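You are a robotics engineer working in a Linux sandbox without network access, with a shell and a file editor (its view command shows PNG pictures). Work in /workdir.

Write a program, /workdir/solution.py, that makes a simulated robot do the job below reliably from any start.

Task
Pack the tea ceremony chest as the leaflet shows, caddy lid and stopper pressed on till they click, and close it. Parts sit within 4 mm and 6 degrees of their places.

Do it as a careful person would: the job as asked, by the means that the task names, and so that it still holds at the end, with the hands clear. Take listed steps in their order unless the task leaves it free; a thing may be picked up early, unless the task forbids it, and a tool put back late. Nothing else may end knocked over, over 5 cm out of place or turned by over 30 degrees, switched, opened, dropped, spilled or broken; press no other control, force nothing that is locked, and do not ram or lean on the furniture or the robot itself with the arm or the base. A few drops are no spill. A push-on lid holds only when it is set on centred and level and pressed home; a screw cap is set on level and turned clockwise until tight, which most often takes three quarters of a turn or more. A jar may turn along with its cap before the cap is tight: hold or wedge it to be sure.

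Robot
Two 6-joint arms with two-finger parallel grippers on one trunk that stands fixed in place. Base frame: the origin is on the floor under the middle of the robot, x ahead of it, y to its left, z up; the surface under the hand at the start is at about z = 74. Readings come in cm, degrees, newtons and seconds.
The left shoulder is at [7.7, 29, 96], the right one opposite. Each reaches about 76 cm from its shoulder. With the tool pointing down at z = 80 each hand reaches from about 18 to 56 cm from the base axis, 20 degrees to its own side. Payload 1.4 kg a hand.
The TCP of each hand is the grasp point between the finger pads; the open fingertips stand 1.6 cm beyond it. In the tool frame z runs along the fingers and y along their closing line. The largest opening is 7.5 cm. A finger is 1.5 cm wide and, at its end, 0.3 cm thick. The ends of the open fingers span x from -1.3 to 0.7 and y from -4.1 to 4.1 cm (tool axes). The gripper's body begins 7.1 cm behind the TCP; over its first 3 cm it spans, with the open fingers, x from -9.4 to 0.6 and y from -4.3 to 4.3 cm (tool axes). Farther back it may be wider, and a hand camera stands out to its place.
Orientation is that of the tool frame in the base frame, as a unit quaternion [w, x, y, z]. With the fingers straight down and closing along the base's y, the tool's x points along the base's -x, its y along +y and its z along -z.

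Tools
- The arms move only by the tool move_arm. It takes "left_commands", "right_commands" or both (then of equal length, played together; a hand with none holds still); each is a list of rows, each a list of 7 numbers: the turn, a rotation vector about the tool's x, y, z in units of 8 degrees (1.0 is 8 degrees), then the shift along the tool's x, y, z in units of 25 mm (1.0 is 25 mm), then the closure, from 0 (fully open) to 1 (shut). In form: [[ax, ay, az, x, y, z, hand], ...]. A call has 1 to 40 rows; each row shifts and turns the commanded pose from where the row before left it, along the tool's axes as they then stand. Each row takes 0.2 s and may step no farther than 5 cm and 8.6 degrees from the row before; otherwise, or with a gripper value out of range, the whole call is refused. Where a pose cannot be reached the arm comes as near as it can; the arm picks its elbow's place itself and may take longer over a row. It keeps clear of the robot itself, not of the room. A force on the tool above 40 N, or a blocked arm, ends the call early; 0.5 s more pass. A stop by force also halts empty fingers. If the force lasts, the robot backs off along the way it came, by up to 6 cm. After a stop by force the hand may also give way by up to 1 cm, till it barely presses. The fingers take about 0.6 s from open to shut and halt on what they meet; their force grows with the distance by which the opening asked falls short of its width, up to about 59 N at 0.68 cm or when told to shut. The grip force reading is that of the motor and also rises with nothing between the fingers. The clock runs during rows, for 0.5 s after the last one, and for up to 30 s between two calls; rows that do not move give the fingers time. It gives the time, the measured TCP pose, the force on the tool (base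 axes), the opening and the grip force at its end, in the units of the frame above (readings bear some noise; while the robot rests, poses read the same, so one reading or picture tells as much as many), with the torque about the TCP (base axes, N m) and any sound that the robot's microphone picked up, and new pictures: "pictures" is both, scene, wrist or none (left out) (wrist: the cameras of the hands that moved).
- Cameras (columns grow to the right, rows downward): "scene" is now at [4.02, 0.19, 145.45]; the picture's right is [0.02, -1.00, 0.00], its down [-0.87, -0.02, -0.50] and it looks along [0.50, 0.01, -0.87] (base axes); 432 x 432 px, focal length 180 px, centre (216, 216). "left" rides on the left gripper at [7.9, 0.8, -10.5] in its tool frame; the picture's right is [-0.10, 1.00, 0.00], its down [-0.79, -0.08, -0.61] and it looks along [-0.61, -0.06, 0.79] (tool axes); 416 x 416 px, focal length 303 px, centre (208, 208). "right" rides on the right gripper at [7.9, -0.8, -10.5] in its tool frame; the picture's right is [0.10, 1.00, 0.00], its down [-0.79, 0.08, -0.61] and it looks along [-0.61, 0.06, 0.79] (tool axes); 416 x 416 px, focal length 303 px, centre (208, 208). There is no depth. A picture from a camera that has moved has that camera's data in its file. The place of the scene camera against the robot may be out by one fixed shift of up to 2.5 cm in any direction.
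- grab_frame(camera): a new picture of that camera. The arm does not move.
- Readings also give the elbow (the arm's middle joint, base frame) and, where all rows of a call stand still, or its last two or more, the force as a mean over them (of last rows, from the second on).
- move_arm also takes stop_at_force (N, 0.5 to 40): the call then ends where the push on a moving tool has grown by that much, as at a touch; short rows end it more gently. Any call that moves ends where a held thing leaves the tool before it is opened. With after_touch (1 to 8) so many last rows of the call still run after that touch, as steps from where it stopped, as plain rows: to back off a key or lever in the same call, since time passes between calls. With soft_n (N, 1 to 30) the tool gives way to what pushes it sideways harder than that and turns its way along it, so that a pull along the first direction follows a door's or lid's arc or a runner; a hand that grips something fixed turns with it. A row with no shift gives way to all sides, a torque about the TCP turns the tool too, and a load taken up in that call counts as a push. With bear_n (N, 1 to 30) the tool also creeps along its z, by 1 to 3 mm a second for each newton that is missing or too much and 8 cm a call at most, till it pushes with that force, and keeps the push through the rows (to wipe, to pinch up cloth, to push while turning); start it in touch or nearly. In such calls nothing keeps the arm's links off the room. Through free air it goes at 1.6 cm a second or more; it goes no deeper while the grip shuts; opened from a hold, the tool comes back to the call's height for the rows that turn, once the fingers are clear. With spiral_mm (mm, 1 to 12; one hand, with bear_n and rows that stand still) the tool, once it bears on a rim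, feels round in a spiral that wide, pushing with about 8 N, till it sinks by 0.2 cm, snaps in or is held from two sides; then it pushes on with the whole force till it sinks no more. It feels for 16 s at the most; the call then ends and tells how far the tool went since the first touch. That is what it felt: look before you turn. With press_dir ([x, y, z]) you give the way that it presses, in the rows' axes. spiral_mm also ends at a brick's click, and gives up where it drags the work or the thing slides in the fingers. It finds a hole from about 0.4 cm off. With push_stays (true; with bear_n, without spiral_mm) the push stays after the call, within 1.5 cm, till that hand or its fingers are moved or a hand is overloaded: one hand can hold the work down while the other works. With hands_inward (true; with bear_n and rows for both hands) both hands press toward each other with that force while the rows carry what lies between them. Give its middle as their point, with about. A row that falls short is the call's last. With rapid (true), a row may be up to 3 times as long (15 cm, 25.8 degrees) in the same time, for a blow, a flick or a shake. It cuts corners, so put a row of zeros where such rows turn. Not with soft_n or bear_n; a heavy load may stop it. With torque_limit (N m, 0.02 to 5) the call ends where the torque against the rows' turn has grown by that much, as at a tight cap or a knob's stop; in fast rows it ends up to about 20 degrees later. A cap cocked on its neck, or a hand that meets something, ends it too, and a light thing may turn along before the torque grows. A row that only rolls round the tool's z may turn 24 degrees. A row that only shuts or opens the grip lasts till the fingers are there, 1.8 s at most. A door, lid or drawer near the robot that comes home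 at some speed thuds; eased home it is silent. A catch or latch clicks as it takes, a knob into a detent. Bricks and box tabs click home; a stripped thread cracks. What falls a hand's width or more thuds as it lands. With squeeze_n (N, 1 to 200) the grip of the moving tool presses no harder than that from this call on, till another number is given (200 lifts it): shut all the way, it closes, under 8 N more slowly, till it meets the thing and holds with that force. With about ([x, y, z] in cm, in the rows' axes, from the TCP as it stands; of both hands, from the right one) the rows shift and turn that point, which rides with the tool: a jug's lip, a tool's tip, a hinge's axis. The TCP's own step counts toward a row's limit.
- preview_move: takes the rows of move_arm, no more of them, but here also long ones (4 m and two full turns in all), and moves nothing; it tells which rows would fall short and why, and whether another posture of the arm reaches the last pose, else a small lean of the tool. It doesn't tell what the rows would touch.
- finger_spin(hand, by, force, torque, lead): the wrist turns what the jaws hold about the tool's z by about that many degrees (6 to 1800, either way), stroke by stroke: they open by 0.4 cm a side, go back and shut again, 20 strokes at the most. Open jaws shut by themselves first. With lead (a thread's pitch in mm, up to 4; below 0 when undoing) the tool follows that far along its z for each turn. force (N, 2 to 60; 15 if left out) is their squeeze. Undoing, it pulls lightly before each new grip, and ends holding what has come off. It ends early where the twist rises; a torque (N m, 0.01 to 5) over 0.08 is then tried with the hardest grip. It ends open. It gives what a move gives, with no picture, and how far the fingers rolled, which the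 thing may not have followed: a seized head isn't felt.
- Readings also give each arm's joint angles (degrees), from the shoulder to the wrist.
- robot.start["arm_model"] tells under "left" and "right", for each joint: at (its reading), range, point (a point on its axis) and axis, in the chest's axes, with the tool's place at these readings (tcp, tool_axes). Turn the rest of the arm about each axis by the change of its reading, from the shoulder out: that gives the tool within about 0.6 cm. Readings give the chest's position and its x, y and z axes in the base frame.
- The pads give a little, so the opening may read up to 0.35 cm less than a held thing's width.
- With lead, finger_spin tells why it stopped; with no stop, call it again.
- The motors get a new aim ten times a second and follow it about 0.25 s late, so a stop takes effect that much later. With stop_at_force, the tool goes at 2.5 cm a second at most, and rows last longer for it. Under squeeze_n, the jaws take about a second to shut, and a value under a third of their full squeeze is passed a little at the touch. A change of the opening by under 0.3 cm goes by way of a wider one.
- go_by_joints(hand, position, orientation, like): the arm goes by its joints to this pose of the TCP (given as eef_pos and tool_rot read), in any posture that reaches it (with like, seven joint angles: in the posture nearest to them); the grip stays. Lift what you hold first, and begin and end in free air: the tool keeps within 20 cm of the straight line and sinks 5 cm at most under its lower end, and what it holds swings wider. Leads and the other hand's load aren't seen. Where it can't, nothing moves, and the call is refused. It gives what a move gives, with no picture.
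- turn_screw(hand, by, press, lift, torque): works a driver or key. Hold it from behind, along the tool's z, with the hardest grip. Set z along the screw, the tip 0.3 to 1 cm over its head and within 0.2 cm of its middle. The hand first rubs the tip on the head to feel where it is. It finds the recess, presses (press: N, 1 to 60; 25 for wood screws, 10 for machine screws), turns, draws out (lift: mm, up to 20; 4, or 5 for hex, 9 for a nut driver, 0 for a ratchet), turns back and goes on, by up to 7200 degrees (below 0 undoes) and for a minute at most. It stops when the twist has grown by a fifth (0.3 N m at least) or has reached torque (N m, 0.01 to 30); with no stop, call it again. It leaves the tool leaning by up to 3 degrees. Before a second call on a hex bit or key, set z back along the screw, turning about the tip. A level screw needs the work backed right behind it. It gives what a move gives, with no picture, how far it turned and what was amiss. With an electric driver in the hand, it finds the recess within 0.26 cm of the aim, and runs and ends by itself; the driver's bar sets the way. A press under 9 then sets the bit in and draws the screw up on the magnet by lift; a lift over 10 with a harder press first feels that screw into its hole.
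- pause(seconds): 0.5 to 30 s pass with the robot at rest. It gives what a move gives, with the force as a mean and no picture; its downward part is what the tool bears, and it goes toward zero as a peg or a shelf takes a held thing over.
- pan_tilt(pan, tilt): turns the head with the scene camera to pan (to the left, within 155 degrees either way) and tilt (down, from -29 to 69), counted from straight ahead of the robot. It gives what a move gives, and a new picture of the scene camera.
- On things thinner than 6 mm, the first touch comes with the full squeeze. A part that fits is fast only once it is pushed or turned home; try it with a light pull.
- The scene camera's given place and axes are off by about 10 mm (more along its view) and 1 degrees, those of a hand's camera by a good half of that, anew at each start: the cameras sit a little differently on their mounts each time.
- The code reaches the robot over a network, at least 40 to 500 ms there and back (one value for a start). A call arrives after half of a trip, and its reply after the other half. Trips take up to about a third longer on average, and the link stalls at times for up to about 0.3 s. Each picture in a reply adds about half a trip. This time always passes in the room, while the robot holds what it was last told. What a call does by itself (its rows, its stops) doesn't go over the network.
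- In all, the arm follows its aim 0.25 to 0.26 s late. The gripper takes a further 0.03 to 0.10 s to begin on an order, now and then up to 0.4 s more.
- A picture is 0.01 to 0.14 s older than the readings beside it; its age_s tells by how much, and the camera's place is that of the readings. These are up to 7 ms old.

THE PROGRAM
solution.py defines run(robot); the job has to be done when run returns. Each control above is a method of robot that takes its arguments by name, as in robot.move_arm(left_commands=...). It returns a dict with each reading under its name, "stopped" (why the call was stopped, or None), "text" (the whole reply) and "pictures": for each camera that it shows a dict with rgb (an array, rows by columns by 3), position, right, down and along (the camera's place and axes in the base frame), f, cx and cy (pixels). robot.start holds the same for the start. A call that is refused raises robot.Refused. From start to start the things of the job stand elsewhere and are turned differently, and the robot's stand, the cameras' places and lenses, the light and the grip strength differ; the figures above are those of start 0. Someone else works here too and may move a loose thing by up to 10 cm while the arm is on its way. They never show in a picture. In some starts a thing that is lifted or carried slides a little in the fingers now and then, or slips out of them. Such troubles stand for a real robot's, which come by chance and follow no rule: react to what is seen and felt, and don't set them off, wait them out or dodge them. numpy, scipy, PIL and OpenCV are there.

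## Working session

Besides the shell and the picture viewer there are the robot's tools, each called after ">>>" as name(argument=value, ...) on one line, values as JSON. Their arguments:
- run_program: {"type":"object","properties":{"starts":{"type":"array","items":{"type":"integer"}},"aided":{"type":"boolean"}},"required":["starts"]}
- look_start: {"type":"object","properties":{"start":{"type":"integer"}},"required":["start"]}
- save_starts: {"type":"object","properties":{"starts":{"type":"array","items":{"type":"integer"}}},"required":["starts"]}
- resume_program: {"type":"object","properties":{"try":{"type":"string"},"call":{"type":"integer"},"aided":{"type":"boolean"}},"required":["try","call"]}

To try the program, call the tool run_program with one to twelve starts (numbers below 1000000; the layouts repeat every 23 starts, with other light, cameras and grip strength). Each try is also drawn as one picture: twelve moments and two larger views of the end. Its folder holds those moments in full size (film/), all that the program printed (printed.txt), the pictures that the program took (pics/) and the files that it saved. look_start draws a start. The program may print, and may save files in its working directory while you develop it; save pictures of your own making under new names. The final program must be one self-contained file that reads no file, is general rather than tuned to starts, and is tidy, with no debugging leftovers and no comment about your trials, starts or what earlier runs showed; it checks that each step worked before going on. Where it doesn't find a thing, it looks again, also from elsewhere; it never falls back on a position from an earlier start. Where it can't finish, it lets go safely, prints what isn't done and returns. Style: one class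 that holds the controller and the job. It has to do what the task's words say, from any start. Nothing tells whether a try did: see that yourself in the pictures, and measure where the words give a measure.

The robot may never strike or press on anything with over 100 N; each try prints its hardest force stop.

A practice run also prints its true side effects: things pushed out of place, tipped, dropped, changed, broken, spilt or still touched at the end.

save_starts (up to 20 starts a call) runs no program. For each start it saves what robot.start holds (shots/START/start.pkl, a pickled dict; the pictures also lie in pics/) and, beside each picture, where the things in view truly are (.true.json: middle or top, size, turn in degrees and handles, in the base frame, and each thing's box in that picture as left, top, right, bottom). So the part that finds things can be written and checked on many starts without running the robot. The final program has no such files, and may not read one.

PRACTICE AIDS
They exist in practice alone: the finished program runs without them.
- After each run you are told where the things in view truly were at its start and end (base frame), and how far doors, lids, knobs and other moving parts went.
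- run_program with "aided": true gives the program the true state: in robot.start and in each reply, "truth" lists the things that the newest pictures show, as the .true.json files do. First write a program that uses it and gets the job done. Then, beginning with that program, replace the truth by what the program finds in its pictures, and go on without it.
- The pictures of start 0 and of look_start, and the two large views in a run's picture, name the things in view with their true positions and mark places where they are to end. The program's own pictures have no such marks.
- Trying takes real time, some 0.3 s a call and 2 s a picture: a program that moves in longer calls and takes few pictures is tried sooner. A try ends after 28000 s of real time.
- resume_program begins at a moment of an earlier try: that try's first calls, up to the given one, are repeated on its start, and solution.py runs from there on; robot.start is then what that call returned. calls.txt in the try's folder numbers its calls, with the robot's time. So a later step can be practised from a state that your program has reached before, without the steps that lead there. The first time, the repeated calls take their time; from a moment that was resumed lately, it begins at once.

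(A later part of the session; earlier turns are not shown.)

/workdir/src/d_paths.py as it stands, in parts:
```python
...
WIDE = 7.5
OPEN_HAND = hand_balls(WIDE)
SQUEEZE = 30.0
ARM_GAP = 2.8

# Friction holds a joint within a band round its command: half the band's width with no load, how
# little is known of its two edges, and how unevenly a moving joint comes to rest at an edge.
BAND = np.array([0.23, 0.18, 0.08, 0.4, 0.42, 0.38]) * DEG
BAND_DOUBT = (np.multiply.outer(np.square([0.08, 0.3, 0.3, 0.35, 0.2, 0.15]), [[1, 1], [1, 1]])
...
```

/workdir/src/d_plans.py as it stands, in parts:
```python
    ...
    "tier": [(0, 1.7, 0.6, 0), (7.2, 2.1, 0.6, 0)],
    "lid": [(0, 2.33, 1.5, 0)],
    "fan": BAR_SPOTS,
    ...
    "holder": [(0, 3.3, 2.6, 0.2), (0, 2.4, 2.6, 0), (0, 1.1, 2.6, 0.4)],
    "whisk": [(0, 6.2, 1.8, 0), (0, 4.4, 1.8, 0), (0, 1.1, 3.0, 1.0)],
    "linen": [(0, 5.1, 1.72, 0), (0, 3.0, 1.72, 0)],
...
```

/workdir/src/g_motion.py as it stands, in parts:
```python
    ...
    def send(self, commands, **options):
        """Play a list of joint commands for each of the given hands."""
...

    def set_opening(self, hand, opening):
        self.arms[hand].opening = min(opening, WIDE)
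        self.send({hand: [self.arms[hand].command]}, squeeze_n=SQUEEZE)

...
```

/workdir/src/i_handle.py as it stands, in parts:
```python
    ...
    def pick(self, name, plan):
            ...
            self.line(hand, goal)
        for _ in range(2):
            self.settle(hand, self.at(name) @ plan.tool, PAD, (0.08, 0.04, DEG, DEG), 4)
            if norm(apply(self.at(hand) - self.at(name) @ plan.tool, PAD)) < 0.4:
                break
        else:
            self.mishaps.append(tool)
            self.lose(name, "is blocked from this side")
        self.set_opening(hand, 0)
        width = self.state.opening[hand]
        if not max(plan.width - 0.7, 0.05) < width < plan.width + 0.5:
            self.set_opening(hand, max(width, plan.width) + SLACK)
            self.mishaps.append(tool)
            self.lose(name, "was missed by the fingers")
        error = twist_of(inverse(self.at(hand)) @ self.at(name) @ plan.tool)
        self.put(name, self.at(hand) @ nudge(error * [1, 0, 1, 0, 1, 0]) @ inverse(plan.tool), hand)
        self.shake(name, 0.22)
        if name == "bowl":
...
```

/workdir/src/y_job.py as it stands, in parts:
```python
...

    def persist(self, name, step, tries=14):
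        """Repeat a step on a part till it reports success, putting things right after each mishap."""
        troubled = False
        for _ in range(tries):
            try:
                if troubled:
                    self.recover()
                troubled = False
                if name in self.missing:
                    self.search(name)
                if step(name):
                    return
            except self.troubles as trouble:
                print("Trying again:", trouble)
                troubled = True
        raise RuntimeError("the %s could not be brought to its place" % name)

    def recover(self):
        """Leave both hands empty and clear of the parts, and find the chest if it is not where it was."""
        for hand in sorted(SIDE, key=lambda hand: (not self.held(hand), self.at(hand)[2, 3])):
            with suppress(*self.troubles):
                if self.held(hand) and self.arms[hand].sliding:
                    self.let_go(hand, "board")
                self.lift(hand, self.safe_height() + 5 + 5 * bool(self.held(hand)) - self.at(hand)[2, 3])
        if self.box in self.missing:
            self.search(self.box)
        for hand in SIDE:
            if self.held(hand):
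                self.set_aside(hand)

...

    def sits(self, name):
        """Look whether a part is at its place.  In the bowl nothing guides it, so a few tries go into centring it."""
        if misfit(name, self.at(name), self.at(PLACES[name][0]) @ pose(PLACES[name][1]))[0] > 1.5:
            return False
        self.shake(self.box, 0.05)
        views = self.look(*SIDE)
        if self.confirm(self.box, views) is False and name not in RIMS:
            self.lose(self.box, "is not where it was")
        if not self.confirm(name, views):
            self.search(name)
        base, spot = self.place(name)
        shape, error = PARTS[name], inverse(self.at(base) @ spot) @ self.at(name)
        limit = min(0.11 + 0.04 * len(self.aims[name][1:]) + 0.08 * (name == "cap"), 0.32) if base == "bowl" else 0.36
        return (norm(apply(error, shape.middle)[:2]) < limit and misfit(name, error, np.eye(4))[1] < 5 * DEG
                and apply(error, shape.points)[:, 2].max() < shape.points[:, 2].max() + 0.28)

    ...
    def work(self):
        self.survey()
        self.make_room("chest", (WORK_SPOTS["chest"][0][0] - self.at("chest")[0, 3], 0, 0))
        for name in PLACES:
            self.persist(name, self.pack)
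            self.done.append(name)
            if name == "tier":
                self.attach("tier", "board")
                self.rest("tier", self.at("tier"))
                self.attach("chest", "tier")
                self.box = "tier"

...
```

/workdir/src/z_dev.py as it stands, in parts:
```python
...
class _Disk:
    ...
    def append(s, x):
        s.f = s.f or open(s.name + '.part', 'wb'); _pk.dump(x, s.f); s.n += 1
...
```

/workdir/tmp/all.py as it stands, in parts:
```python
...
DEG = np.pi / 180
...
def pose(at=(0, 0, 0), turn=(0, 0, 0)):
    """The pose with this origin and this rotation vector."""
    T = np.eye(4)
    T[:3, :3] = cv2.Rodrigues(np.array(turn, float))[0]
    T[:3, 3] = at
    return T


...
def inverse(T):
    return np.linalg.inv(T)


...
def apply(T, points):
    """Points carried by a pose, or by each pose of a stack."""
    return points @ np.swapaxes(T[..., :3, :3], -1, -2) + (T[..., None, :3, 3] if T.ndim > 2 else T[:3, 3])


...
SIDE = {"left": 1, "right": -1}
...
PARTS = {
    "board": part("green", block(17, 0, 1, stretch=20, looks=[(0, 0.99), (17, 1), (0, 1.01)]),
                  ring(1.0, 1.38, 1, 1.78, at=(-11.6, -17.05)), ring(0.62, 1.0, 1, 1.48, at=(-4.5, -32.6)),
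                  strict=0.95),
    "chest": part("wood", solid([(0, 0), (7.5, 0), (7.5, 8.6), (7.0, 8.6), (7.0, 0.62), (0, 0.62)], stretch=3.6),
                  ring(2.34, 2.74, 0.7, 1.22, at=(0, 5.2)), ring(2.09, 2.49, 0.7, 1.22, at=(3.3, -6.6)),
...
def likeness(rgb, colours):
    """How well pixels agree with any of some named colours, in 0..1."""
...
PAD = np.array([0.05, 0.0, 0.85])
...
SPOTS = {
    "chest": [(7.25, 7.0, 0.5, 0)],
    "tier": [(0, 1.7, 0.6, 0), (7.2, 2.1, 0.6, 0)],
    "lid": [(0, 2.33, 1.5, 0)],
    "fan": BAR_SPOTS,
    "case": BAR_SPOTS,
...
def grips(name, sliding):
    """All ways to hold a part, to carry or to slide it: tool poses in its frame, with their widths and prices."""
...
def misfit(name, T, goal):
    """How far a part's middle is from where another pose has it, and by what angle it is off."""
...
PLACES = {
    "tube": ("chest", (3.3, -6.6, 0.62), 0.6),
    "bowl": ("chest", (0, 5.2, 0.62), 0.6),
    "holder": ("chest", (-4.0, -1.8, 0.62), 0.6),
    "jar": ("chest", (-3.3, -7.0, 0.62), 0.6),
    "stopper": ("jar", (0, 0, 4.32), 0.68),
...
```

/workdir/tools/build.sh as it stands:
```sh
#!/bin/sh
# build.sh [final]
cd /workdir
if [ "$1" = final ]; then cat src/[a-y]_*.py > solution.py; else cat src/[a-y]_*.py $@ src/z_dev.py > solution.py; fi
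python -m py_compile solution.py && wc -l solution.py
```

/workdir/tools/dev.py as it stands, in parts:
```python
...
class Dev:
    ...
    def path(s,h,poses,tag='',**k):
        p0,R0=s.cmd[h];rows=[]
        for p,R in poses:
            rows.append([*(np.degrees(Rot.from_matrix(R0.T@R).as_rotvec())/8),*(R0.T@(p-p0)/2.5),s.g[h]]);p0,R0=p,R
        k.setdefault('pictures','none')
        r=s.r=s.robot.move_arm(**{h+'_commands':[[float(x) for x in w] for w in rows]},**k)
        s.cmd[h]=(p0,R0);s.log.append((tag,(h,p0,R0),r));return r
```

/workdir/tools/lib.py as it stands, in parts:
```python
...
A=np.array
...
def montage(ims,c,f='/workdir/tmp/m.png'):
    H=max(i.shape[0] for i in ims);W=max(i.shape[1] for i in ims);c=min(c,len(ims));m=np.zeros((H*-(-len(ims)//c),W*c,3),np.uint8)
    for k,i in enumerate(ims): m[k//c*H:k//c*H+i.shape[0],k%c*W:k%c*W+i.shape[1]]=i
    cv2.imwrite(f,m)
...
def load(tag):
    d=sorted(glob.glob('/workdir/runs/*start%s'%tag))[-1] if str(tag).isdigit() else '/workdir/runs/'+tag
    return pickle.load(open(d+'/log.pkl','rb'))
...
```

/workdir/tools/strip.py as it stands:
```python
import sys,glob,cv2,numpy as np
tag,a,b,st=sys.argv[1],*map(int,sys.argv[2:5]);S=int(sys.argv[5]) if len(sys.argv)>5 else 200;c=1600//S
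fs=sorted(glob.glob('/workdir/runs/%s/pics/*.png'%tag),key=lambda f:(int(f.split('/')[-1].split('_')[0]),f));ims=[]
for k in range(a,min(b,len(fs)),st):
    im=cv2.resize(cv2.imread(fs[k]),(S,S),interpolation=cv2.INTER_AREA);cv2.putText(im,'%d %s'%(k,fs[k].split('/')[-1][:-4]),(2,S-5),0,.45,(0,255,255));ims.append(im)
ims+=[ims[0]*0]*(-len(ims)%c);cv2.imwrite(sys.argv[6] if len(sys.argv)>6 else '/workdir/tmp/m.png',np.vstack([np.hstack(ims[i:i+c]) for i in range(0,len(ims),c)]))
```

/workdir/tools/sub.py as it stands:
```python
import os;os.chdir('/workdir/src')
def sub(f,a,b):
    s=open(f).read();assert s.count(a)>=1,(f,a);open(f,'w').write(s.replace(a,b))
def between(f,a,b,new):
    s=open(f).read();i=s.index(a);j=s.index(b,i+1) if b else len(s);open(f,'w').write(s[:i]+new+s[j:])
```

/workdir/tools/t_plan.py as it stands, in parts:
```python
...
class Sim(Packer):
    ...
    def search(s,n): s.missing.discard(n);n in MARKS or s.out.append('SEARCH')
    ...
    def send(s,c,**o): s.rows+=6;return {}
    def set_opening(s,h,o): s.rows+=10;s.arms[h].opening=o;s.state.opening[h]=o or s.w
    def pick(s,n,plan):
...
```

```bash
cd /workdir/tools; cat > t_slide.py <<'E'
from lib import *
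import io
class U(pickle.Unpickler):
    def find_class(s,m,n):
        try: return super().find_class(m,n)
        except Exception: return type(n,(Exception,),{})
H={}
for d in sorted(glob.glob('/workdir/runs/0[23][89012345]_start*')):
    if int(d.split('/')[-1][:3])<28 or not os.path.exists(d+'/snaps.pkl'): continue
    S=pickle.load(open(d+'/snaps.pkl','rb'));cur=None;holds=[]
    for k in sorted(S):
        v=U(io.BytesIO(S[k])).load();h=[n for n,x in v['nodes'].items() if n in PARTS and x.parent in SIDE]
        if not h: cur=None;continue
        n=h[0];p=apply(inverse(v['nodes'][n].local),PAD)
        if cur is None or cur[0]!=n: cur=[n,[]];holds.append(cur)
        cur[1].append(p)
    o=[]
    for n,ps in holds:
        ps=A(ps);sp=min((s[1] for s in SPOTS[n]),key=lambda z:abs(z-ps[0,2])) if n not in('whisk','linen') else {'whisk':5.75,'linen':4.8}[n]
        H.setdefault(n,[]).append(ps[-1,2]-sp)
        if 0.3<ps[-1,2]-sp: o.append('%s %.2f>%.2f'%(n,ps[0,2]-sp,ps[-1,2]-sp))
    if o: print(d.split('/')[-1],*o,sep='; ',flush=True)
for n,h in H.items(): print(n,len(h),np.percentile(h,[5,25,50,75,95,100]))
E
timeout 200 python t_slide.py; python - <<'E'
from lib import *
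for z in (2.33,2.2,2.1,2.05,2.0):
    SPOTS['lid']=[(0,z,1.5,0)];grips.cache_clear()
    try:
        g=grips('lid',False);print(z,sorted(set(np.round(np.arctan2(-g.tools[:,2,0],-g.tools[:,2,2])/DEG).astype(int))))
    except Exception as e: print(z,e)
E
```

```text
028_start22; lid -0.13>0.49
028_start3; tier -0.08>0.34
029_start25; lid 0.00>0.53; caddy 0.24>0.49
029_start29; lid -0.07>0.47
030_start17; holder 0.16>0.41; caddy 0.15>0.32
030_start43; jar 0.15>0.82
030_start45; tier -0.08>0.46; lid -0.10>0.57
031_start47; cap 0.29>0.31
031_start51; caddy 0.24>0.33
031_start53; stopper 0.28>0.32; pad 0.31>0.31
032_start54; tube 0.34>0.33
032_start58; tier 0.13>0.40; lid -0.07>0.32
032_start60; holder 0.30>0.53; lid -0.13>0.43
032_start62; bowl -0.28>0.35; tier -0.00>0.35
032_start63; tier -0.09>0.45
032_start67; tube -0.05>0.37
033_start61; whisk -0.03>0.62
033_start70; holder 0.29>0.33
033_start74; lid -0.08>0.59
033_start76; jar 0.38>0.32
034_start186; case 0.49>0.43; lid -0.08>0.50
034_start77; lid -0.07>0.47; holder -0.14>0.44; case 0.73>0.56
034_start84; lid -0.07>0.49; fan -0.00>0.59
034_start85; case 0.06>0.78
034_start86; case -0.01>0.37
034_start87; fan -0.22>0.48
034_start94; jar 0.46>0.35; case 0.41>0.96
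lid 146 [-0.15 -0.11 -0.08 -0.01  0.46  0.59]
tube 89 [-0.34 -0.2  -0.12 -0.02  0.23  0.37]
bowl 74 [-0.3  -0.22 -0.13 -0.06  0.05  0.35]
holder 82 [-0.2  -0.11 -0.05  0.03  0.2   0.53]
jar 82 [-0.08 -0.03  0.02  0.09  0.23  0.82]
stopper 82 [-0.15 -0.05  0.01  0.06  0.14  0.32]
pad 120 [-0.21 -0.13 -0.07  0.03  0.21  0.31]
whisk 83 [-1.49 -0.18 -0.06 -0.    0.12  0.62]
caddy 104 [-0.32 -0.14 -0.05 -0.    0.16  0.49]
linen 71 [-1.86 -0.18 -0.08 -0.01  0.07  0.21]
cap 90 [-0.28 -0.21 -0.13 -0.05  0.12  0.31]
tier 70 [-0.18 -0.13 -0.04  0.02  0.34  0.46]
fan 88 [-0.32 -0.2  -0.09 -0.01  0.19  0.59]
case 79 [-0.26 -0.16 -0.07  0.03  0.37  0.96]
2.33 [np.int64(-45), np.int64(-40), np.int64(-35), np.int64(-30), np.int64(-25), np.int64(-20), np.int64(-15), np.int64(-10), np.int64(-5), np.int64(0), np.int64(5), np.int64(10), np.int64(15), np.int64(20), np.int64(25), np.int64(30), np.int64(35), np.int64(40), np.int64(45)]
2.2 [np.int64(-20), np.int64(-15), np.int64(-10), np.int64(-5), np.int64(0), np.int64(5), np.int64(10), np.int64(15), np.int64(20), np.int64(25), np.int64(30), np.int64(35), np.int64(40), np.int64(45)]
2.1 [np.int64(-10), np.int64(-5), np.int64(0), np.int64(5), np.int64(10), np.int64(15)]
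2.05 [np.int64(-5), np.int64(0), np.int64(5)]
2.0 [np.int64(0)]
```

```bash
cd /workdir/src; PYTHONPATH=../tools python - <<'E'
from sub import *
sub('d_plans.py','"whisk": [(0, 6.2, 1.8, 0),','"whisk": [(0, 6.15, 1.8, 0),')
sub('d_plans.py','"lid": [(0, 2.33, 1.5, 0)],','"lid": [(0, 2.18, 1.5, 0), (0, 2.33, 1.5, 0.6)],')
sub('g_motion.py','''    def set_opening(self, hand, opening):
        self.arms[hand].opening = min(opening, WIDE)
        self.send({hand: [self.arms[hand].command]}, squeeze_n=SQUEEZE)''','''    def set_opening(self, hand, opening, squeeze=SQUEEZE):
        self.arms[hand].opening = min(opening, WIDE)
        self.send({hand: [self.arms[hand].command]}, squeeze_n=squeeze)''')
sub('d_paths.py','''SQUEEZE = 30.0
ARM_GAP = 2.8
''','''ARM_GAP = 2.8

# The squeeze for most parts, and for the lid, which is heavy and has a low handle.
SQUEEZE, FIRM_SQUEEZE = 30.0, 55.0
''')
sub('i_handle.py','''        self.set_opening(hand, 0)
''','''        self.set_opening(hand, 0, FIRM_SQUEEZE if name == "lid" else SQUEEZE)
''')
between('y_job.py','    def persist(','    def recover(','''    def persist(self, name, step, tries=14, mishaps=8):
        """Repeat a step on a part till it reports success, putting things right after each mishap."""
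        troubled = False
        while tries and mishaps:
            try:
                if troubled:
                    self.recover()
                troubled = False
                if name in self.missing:
                    self.search(name)
                if step(name):
                    return
            except self.troubles as trouble:
                print("Trying again:", trouble)
                troubled = True
            tries, mishaps = tries - 1, mishaps - troubled
        raise RuntimeError("the %s could not be brought to its place" % name)

''')
E
cd ..; for f in runs/03[0-8]*/printed.txt; do grep -q "packed and closed" $f && grep -c "Trying again" $f; done | sort -n | uniq -c | tr '\n' ';'
cd tools; time python t_plan.py 0 5 | cut -c1-700; ./build.sh final; awk 'length>120' ../solution.py | wc -l
```

```text
     22 0;     25 1;     14 2;      2 3;0 chest[53.  2.] sim9s cpu1s Llid:2.2/20 
   FAIL plan):
           ~~~~~~~~~^^^^^^^^^^^^
  File "/workdir/tools/t_plan.py", line 52, in pick
    s.out.append('%s%s:%.1f/%.0f'%(plan.hand[0].upper(),n[:4],apply(G,PAD)[2],np.arctan2(-G[2,0],-G[2,2])/DEG)+('' if plan.last else '>'));return Packer.pick(s,n,plan)
                                                                                                                                                  ~~~~~~~~~~~^^^^^^^^^^
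  File "/workdir/tmp/all.py", line 2050, in pick
    self.set_opening(hand, 0, FIRM_SQUEEZE if name == "lid" else SQUEEZE)
    ~~~~~~~~~~~~~~~~^^^^^^^^^^^^^^^^^^^^^^^^^^^^^^^^^^^^^^^^^^^^^^^^^^^^^
TypeError: Sim.set_opening() takes 3 positional arguments but 4 were given

5 chest[57. 10.] sim9s cpu1s Llid:2.2/15 
   FAIL plan):
           ~~~~~~~~~^^^^^^^^^^^^
  File "/workdir/tools/t_plan.py", line 52, in pick
    s.out.append('%s%s:%.1f/%.0f'%(plan.hand[0].upper(),n[:4],apply(G,PAD)[2],np.arctan2(-G[2,0],-G[2,2])/DEG)+('' if plan.last else '>'));return Packer.pick(s,n,plan)
                                                                                                                                                  ~~~~~~~~~~~^^^^^^^^^^
  File "/workdir/tmp/all.py", line 2050, in pick
    self.set_opening(hand, 0, FIRM_SQUEEZE if name == "lid" else SQUEEZE)
    ~~~~~~~~~~~~~~~~^^^^^^^^^^^^^^^^^^^^^^^^^^^^^^^^^^^^^^^^^^^^^^^^^^^^^
TypeError: Sim.set_opening() takes 3 positional arguments but 4 were given

2437 solution.py
0
real	0m1.620s
user	0m2.197s
sys	0m0.250s
```

```bash
cd /workdir/tools; sed -i 's/def set_opening(s,h,o): /def set_opening(s,h,o,*a): /' t_plan.py; time python t_plan.py 0 5 | cut -c1-700
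```

```text
0 chest[39. -1.] sim597s cpu41s Llid:2.2/20 Lches:7.0/25 Rtube:4.4/20 Rbowl:4.7/20 Lhold:3.3/10 Ljar:4.7/30 Rstop:1.8/25 Rpad:1.1/20 Rwhis:6.2/15 Rcadd:2.3/15 Rline:5.1/10 Rcap:1.1/15 Ltier:1.7/15 Lfan:1.5/15 Lcase:1.5/25 Llid:2.2/20
5 chest[36.  7.] sim588s cpu41s Llid:2.2/15 Lches:7.0/25 Rtube:4.4/25 Rbowl:4.7/25 Lhold:3.3/5 Rjar:4.8/10 Rstop:1.8/15 Rpad:1.1/15 Rwhis:6.2/15 Rcadd:2.3/35 Rline:5.1/25 Rcap:1.1/20 Ltier:1.7/15 Lfan:1.1/0 Lcase:1.1/5 Llid:2.2/15
real	0m42.194s
user	1m13.887s
sys	0m2.154s
```

```bash
cd /workdir/tools; cat > inner.py <<'E'
from lib import *
def pickpics(tag):
    fs=sorted(glob.glob('/workdir/runs/%s/pics/*.png'%tag),key=lambda f:(int(f.split('/')[-1].split('_')[0]),f))[-130:]
    ims=[cv2.imread(f) for f in fs];C=[]
    for im in ims:
        rgb=im[::2,::2,::-1].astype(np.float32);C.append([cv2.erode((likeness(rgb,[c])>.6).astype(np.uint8),np.ones((3,3))) for c in('red','blue','pink','tea','orange','brown')])
    N=A([[m.sum() for m in c] for c in C],float)
    ok=(N[:,0]>100)&(N[:,1]>25)&(N[:,2]>8);last=np.flatnonzero(ok).max()
    return fs,ims,C,N,ok,last
out=[]
for tag in sys.argv[1:]:
    fs,ims,C,N,ok,last=pickpics(tag)
    ks=[k for k in range(max(last-22,0),last+1) if ok[k]];sc=lambda k:np.prod(N[k,:3]**.5)
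    ks=sorted(sorted(ks[-9:],key=sc)[-2:])
    k2=[k for k in range(len(fs)-24,len(fs)) if N[k,4]>150 and N[k,5]>60][-6:]
    ks+= [max(k2,key=lambda k:N[k,4]*min(N[k,5],N[k,4]))] if k2 else [len(fs)-12]
    ks=(ks[:1]*3+ks)[-3:]
    for k in ks:
        im=cv2.resize(ims[k],(330,330),interpolation=cv2.INTER_AREA);cv2.putText(im,tag[9:]+' '+fs[k].split('/')[-1][:-4],(2,322),0,.5,(0,255,255));out.append(im)
montage(out,6)
E
python inner.py 038_start10{00,01,04,05,06,07,08,09,10}
```

```text
Traceback (most recent call last):
  File "/workdir/tools/inner.py", line 12, in <module>
    fs,ims,C,N,ok,last=pickpics(tag)
                       ~~~~~~~~^^^^^
  File "/workdir/tools/inner.py", line 8, in pickpics
    ok=(N[:,0]>100)&(N[:,1]>25)&(N[:,2]>8);last=np.flatnonzero(ok).max()
                                                ~~~~~~~~~~~~~~~~~~~~~~^^
ValueError: zero-size array to reduction operation maximum which has no identity
```

View /workdir/tmp/m.png

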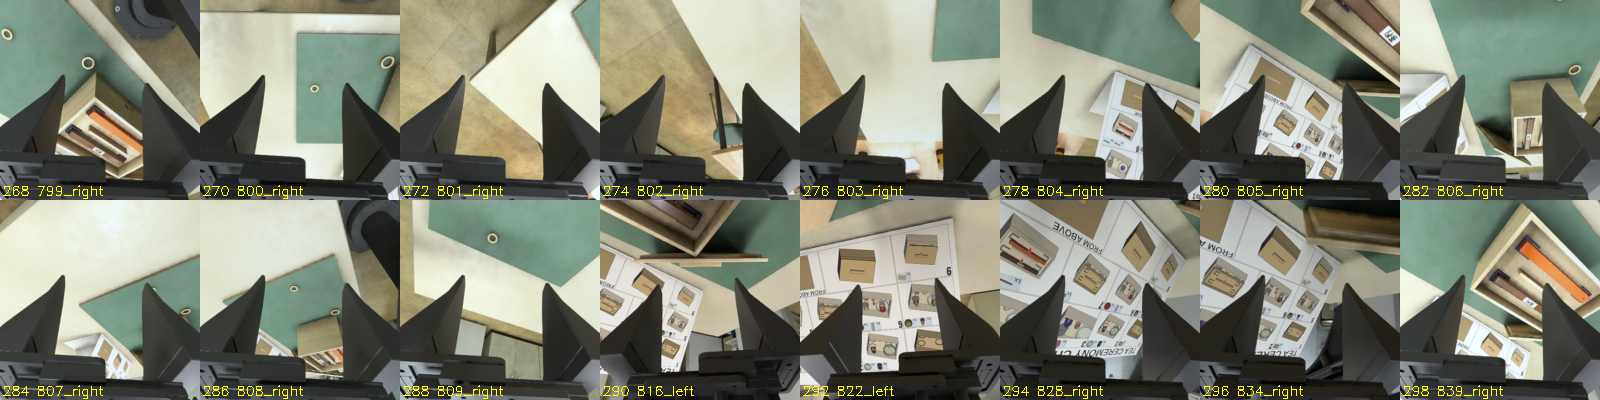

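```bash
cd /workdir/tools; sed -i 's/ok=(N\[:,0\]>100)&(N\[:,1\]>25)&(N\[:,2\]>8)/ok=(N[:,0]>40)\&(N[:,1]>10)/; s/np.prod(N\[k,:3\]\*\*.5)/np.prod((N[k,:3]+15)**.5)/' inner.py; python inner.py 038_start10{00,01,04,05,06,07,08,09,10} && echo done
```

```text
Traceback (most recent call last):
  File "/workdir/tools/inner.py", line 12, in <module>
    fs,ims,C,N,ok,last=pickpics(tag)
                       ~~~~~~~~^^^^^
  File "/workdir/tools/inner.py", line 8, in pickpics
    ok=(N[:,0]>40)&(N[:,1]>10);last=np.flatnonzero(ok).max()
                                    ~~~~~~~~~~~~~~~~~~~~~~^^
ValueError: zero-size array to reduction operation maximum which has no identity
```

```bash
cd /workdir/tools; cat ../src/c_colour.py; python strip.py 038_start1000 172 236 1 200; ls ../runs/038_start1000/pics | tail -5; cat ../runs/038_start1000/pics/$(ls ../runs/038_start1000/pics | grep json | tail -1) | head -c 600
```

```text
# Ranges of log red/green, log blue/green and log brightness, once the board has BOARD_COLOUR.
BOARD_COLOUR = np.array([103.0, 124.0, 109.0])
COLOURS = {
    "green": [(-0.35, -0.09), (-0.30, 0.02), (3.0, 5.2)],
    "wood": [(-0.03, 0.35), (-0.65, -0.03), (3.2, 9.0)],
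    "celadon": [(-0.13, -0.02), (-0.26, 0.02), (4.1, 9.0)],
    "purple": [(0.12, 0.70), (0.22, 1.20), (2.5, 9.0)],
    "blue": [(-0.70, -0.02), (0.12, 1.20), (2.5, 9.0)],
    "tea": [(-0.50, -0.05), (-1.50, -0.45), (3.0, 9.0)],
    "red": [(0.55, 3.00), (-0.30, 0.08), (2.5, 9.0)],
    "orange": [(0.40, 1.00), (-1.80, -0.26), (3.0, 9.0)],
    "brown": [(0.14, 0.48), (-0.42, -0.07), (2.8, 5.0)],
    "pink": [(0.14, 0.75), (-0.10, 0.18), (3.0, 9.0)],
    "black": [(-0.40, 0.35), (-0.35, 0.35), (0.0, 3.6)],
    "grey": [(-0.12, 0.15), (-0.25, 0.25), (3.4, 4.5)],
    "straw": [(0.00, 0.50), (-1.20, -0.36), (3.4, 9.0)],
    "white": [(-0.06, 0.07), (-0.07, 0.12), (4.3, 9.0)],
}


def likeness(rgb, colours):
    """How well pixels agree with any of some named colours, in 0..1."""
    r, g, b = np.moveaxis(np.log(rgb + 8, dtype=np.float32), -1, 0)
    measures = (r - g, 0.04), (b - g, 0.04), ((r + g + b) / 3, 0.5)
    margins = [np.min([np.minimum(value - low, high - value) / soft
                       for (value, soft), (low, high) in zip(measures, COLOURS[colour])], 0) for colour in colours]
    return np.minimum(np.clip(np.add(margins, 0.5), 0, 1).sum(0), 1)


def white_balance(views):
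    """Gains that give the green board its standard colour in one camera's views."""
    rgb = np.vstack([flatten(view, view.rgb, TABLE)[flatten(view, view.clear, TABLE) > 0.9] for view in views])
    r, g, b = np.log(rgb + 8).T
    green = (r + b - 2 * g < -0.22) & (r - g < -0.03) & (b - g > -0.35) & (g > 4)
    return BOARD_COLOUR / np.median(rgb[green], 0) if green.sum() > 200 else np.ones(3)


722_left.png
728_left.json
728_left.png
729_right.json
729_right.png
{"position": [12.51, -10.97, 104.08], "right": [-0.4107, 0.9113, -0.0287], "down": [0.1581, 0.1022, 0.9822], "along": [0.898, 0.3989, -0.186], "f": 302.9, "cx": 208.0, "cy": 208.0, "age_s": 0.018}
```

View /workdir/tmp/m.png

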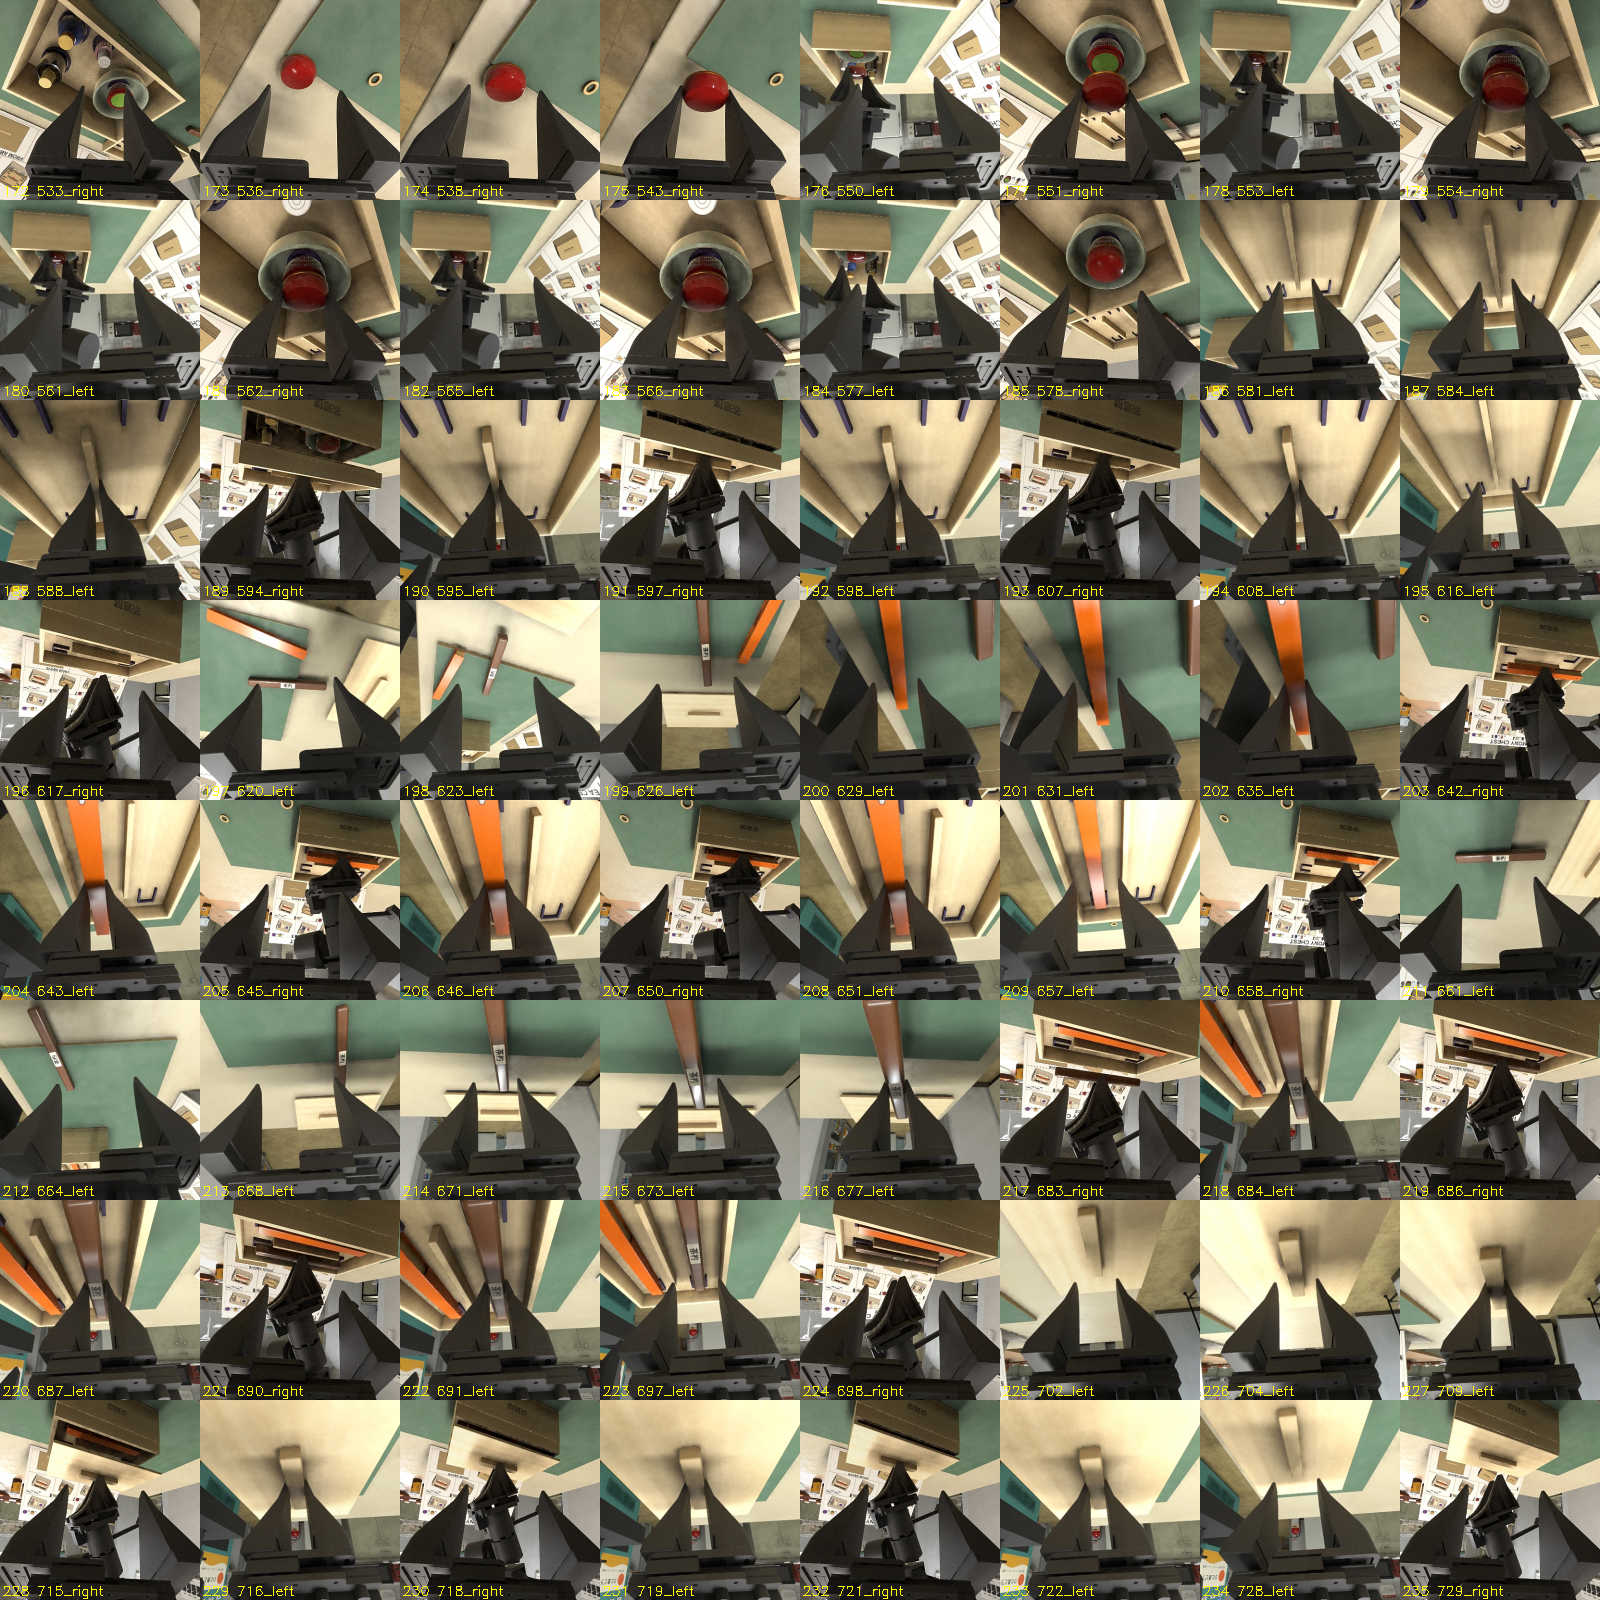

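```bash
cd /workdir/src; PYTHONPATH=../tools python - <<'E'
from sub import *
sub('y_job.py','''        if misfit(name, self.at(name), self.at(PLACES[name][0]) @ pose(PLACES[name][1]))[0] > 1.5:
            return False
''','''        if self.offset(name)[0] > 1.5:
            return False
''')
sub('y_job.py','''    def sits(self, name):
''','''    def offset(self, name):
        """How far a part is from its place as last seen, and by what angle."""
        base, at, _ = PLACES[name]
        return misfit(name, self.at(name), self.at(base) @ pose(at))

    def sits(self, name):
''')
sub('y_job.py','''            self.done.append(name)
''','''            self.done.append(name)
            off, angle = self.offset(name)
            print("The %s is in: %.1f mm, %.1f degrees off." % (name, 10 * off, angle / DEG))
''')
E
cd ../tools; cat > inner.py <<'E'
from lib import *
def counts(im):
    b,g,r=np.moveaxis(np.log(cv2.GaussianBlur(im,(0,0),1.2)[::2,::2].astype(np.float32)+8),-1,0)
    return [cv2.erode(m.astype(np.uint8),np.ones((3,3))).sum() for m in((r-g>.8)&(b-g>-.3),(b-r>.2)&(b-g>.15),(r-g>.5)&(b-g<-.55),(g-r>.12)&(b-g<-.5))]
out=[]
for tag in sys.argv[1:]:
    fs=sorted(glob.glob('/workdir/runs/%s/pics/*.png'%tag),key=lambda f:(int(f.split('/')[-1].split('_')[0]),f))[-170:]
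    ims=[cv2.imread(f) for f in fs];N=A([counts(i) for i in ims],float)
    cap=np.flatnonzero((N[:,0]>450)&(N[:,2]<N[:,0])&(np.arange(len(N))<len(N)-40)).max()
    low=max(range(cap-22,cap+3),key=lambda k:N[k,1]*(N[k,0]>5)*(1+.05*(k-cap+22)))
    o=np.flatnonzero(N[:-8,2]>250);top=max(o[-2:],key=lambda k:N[k,2])
    for k in (low,cap,top):
        im=cv2.resize(ims[k],(330,330),interpolation=cv2.INTER_AREA)[:270];cv2.putText(im,tag[9:]+' '+fs[k].split('/')[-1][:-4],(2,264),0,.5,(0,255,255));out.append(im)
montage(out,6)
E
python inner.py 038_start10{00,01,04,05,06,07,08,09,10} && echo done
```

```text
done
```

View /workdir/tmp/m.png

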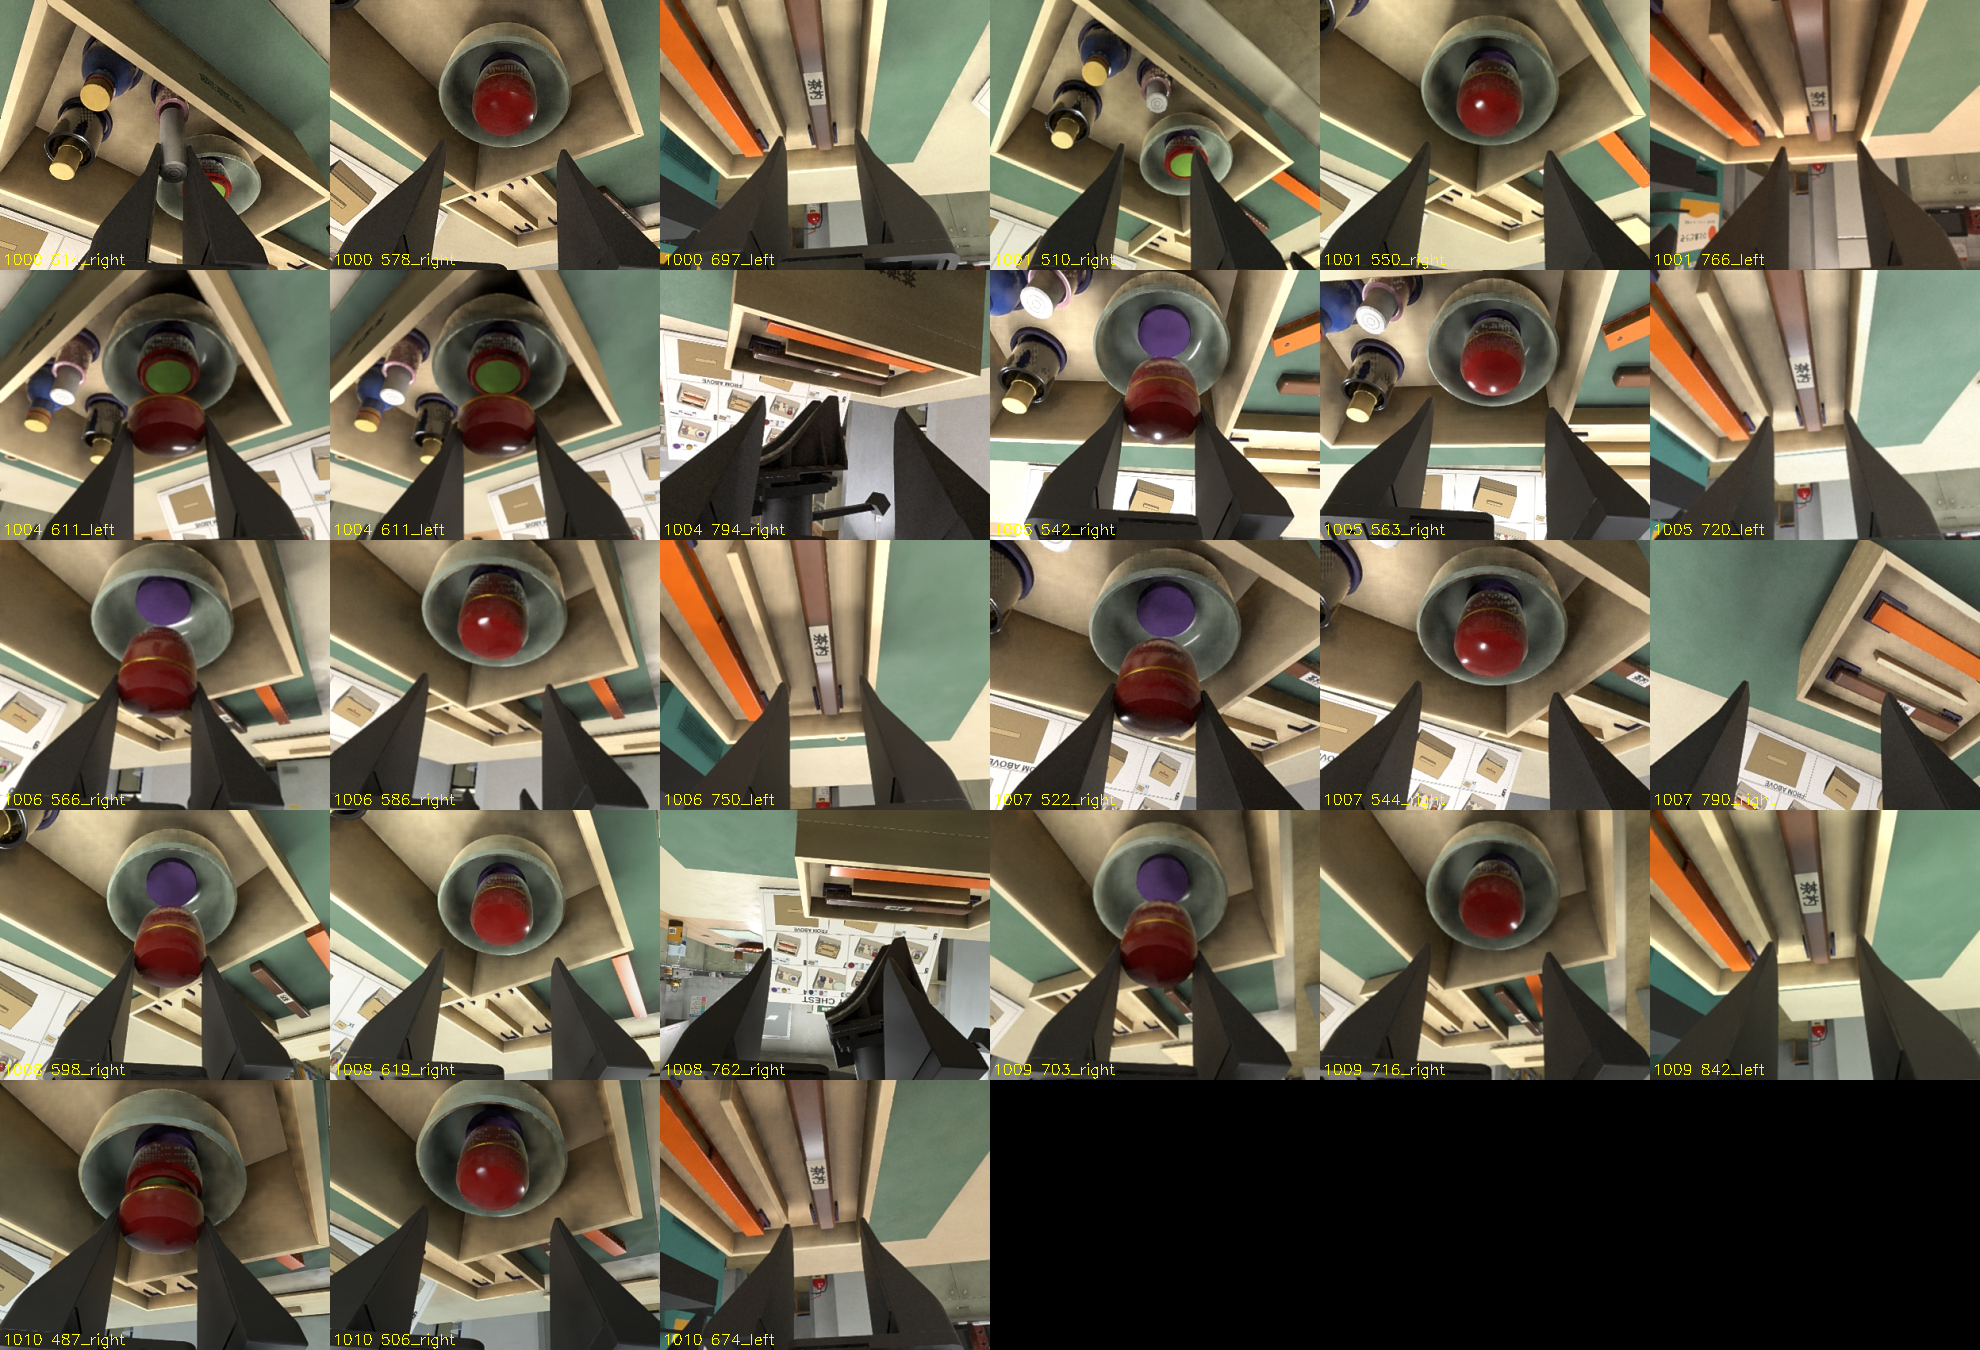

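```bash
cd /workdir/tools; ./build.sh final; awk 'length>120' ../solution.py | wc -l; brief=1 python t_plan.py 0 | tr '\n' ' ' | cut -c1-400
```

```text
2444 solution.py
0
0 chest[39. -1.] sim597s cpu40s     !The tube is in: 0.1 mm, 0.0 degrees off.     !The bowl is in: 0.1 mm, 0.0 degrees off.     !The holder is in: 0.0 mm, 0.0 degrees off.     !The jar is in: 0.0 mm, 0.0 degrees off.     !The stopper is in: 0.1 mm, 0.0 degrees off.     !The pad is in: 0.1 mm, 0.0 degrees off.     !The whisk is in: 0.1 mm, 0.0 degrees off.     !The caddy is in: 0.1 mm, 0.0 degrees 
```

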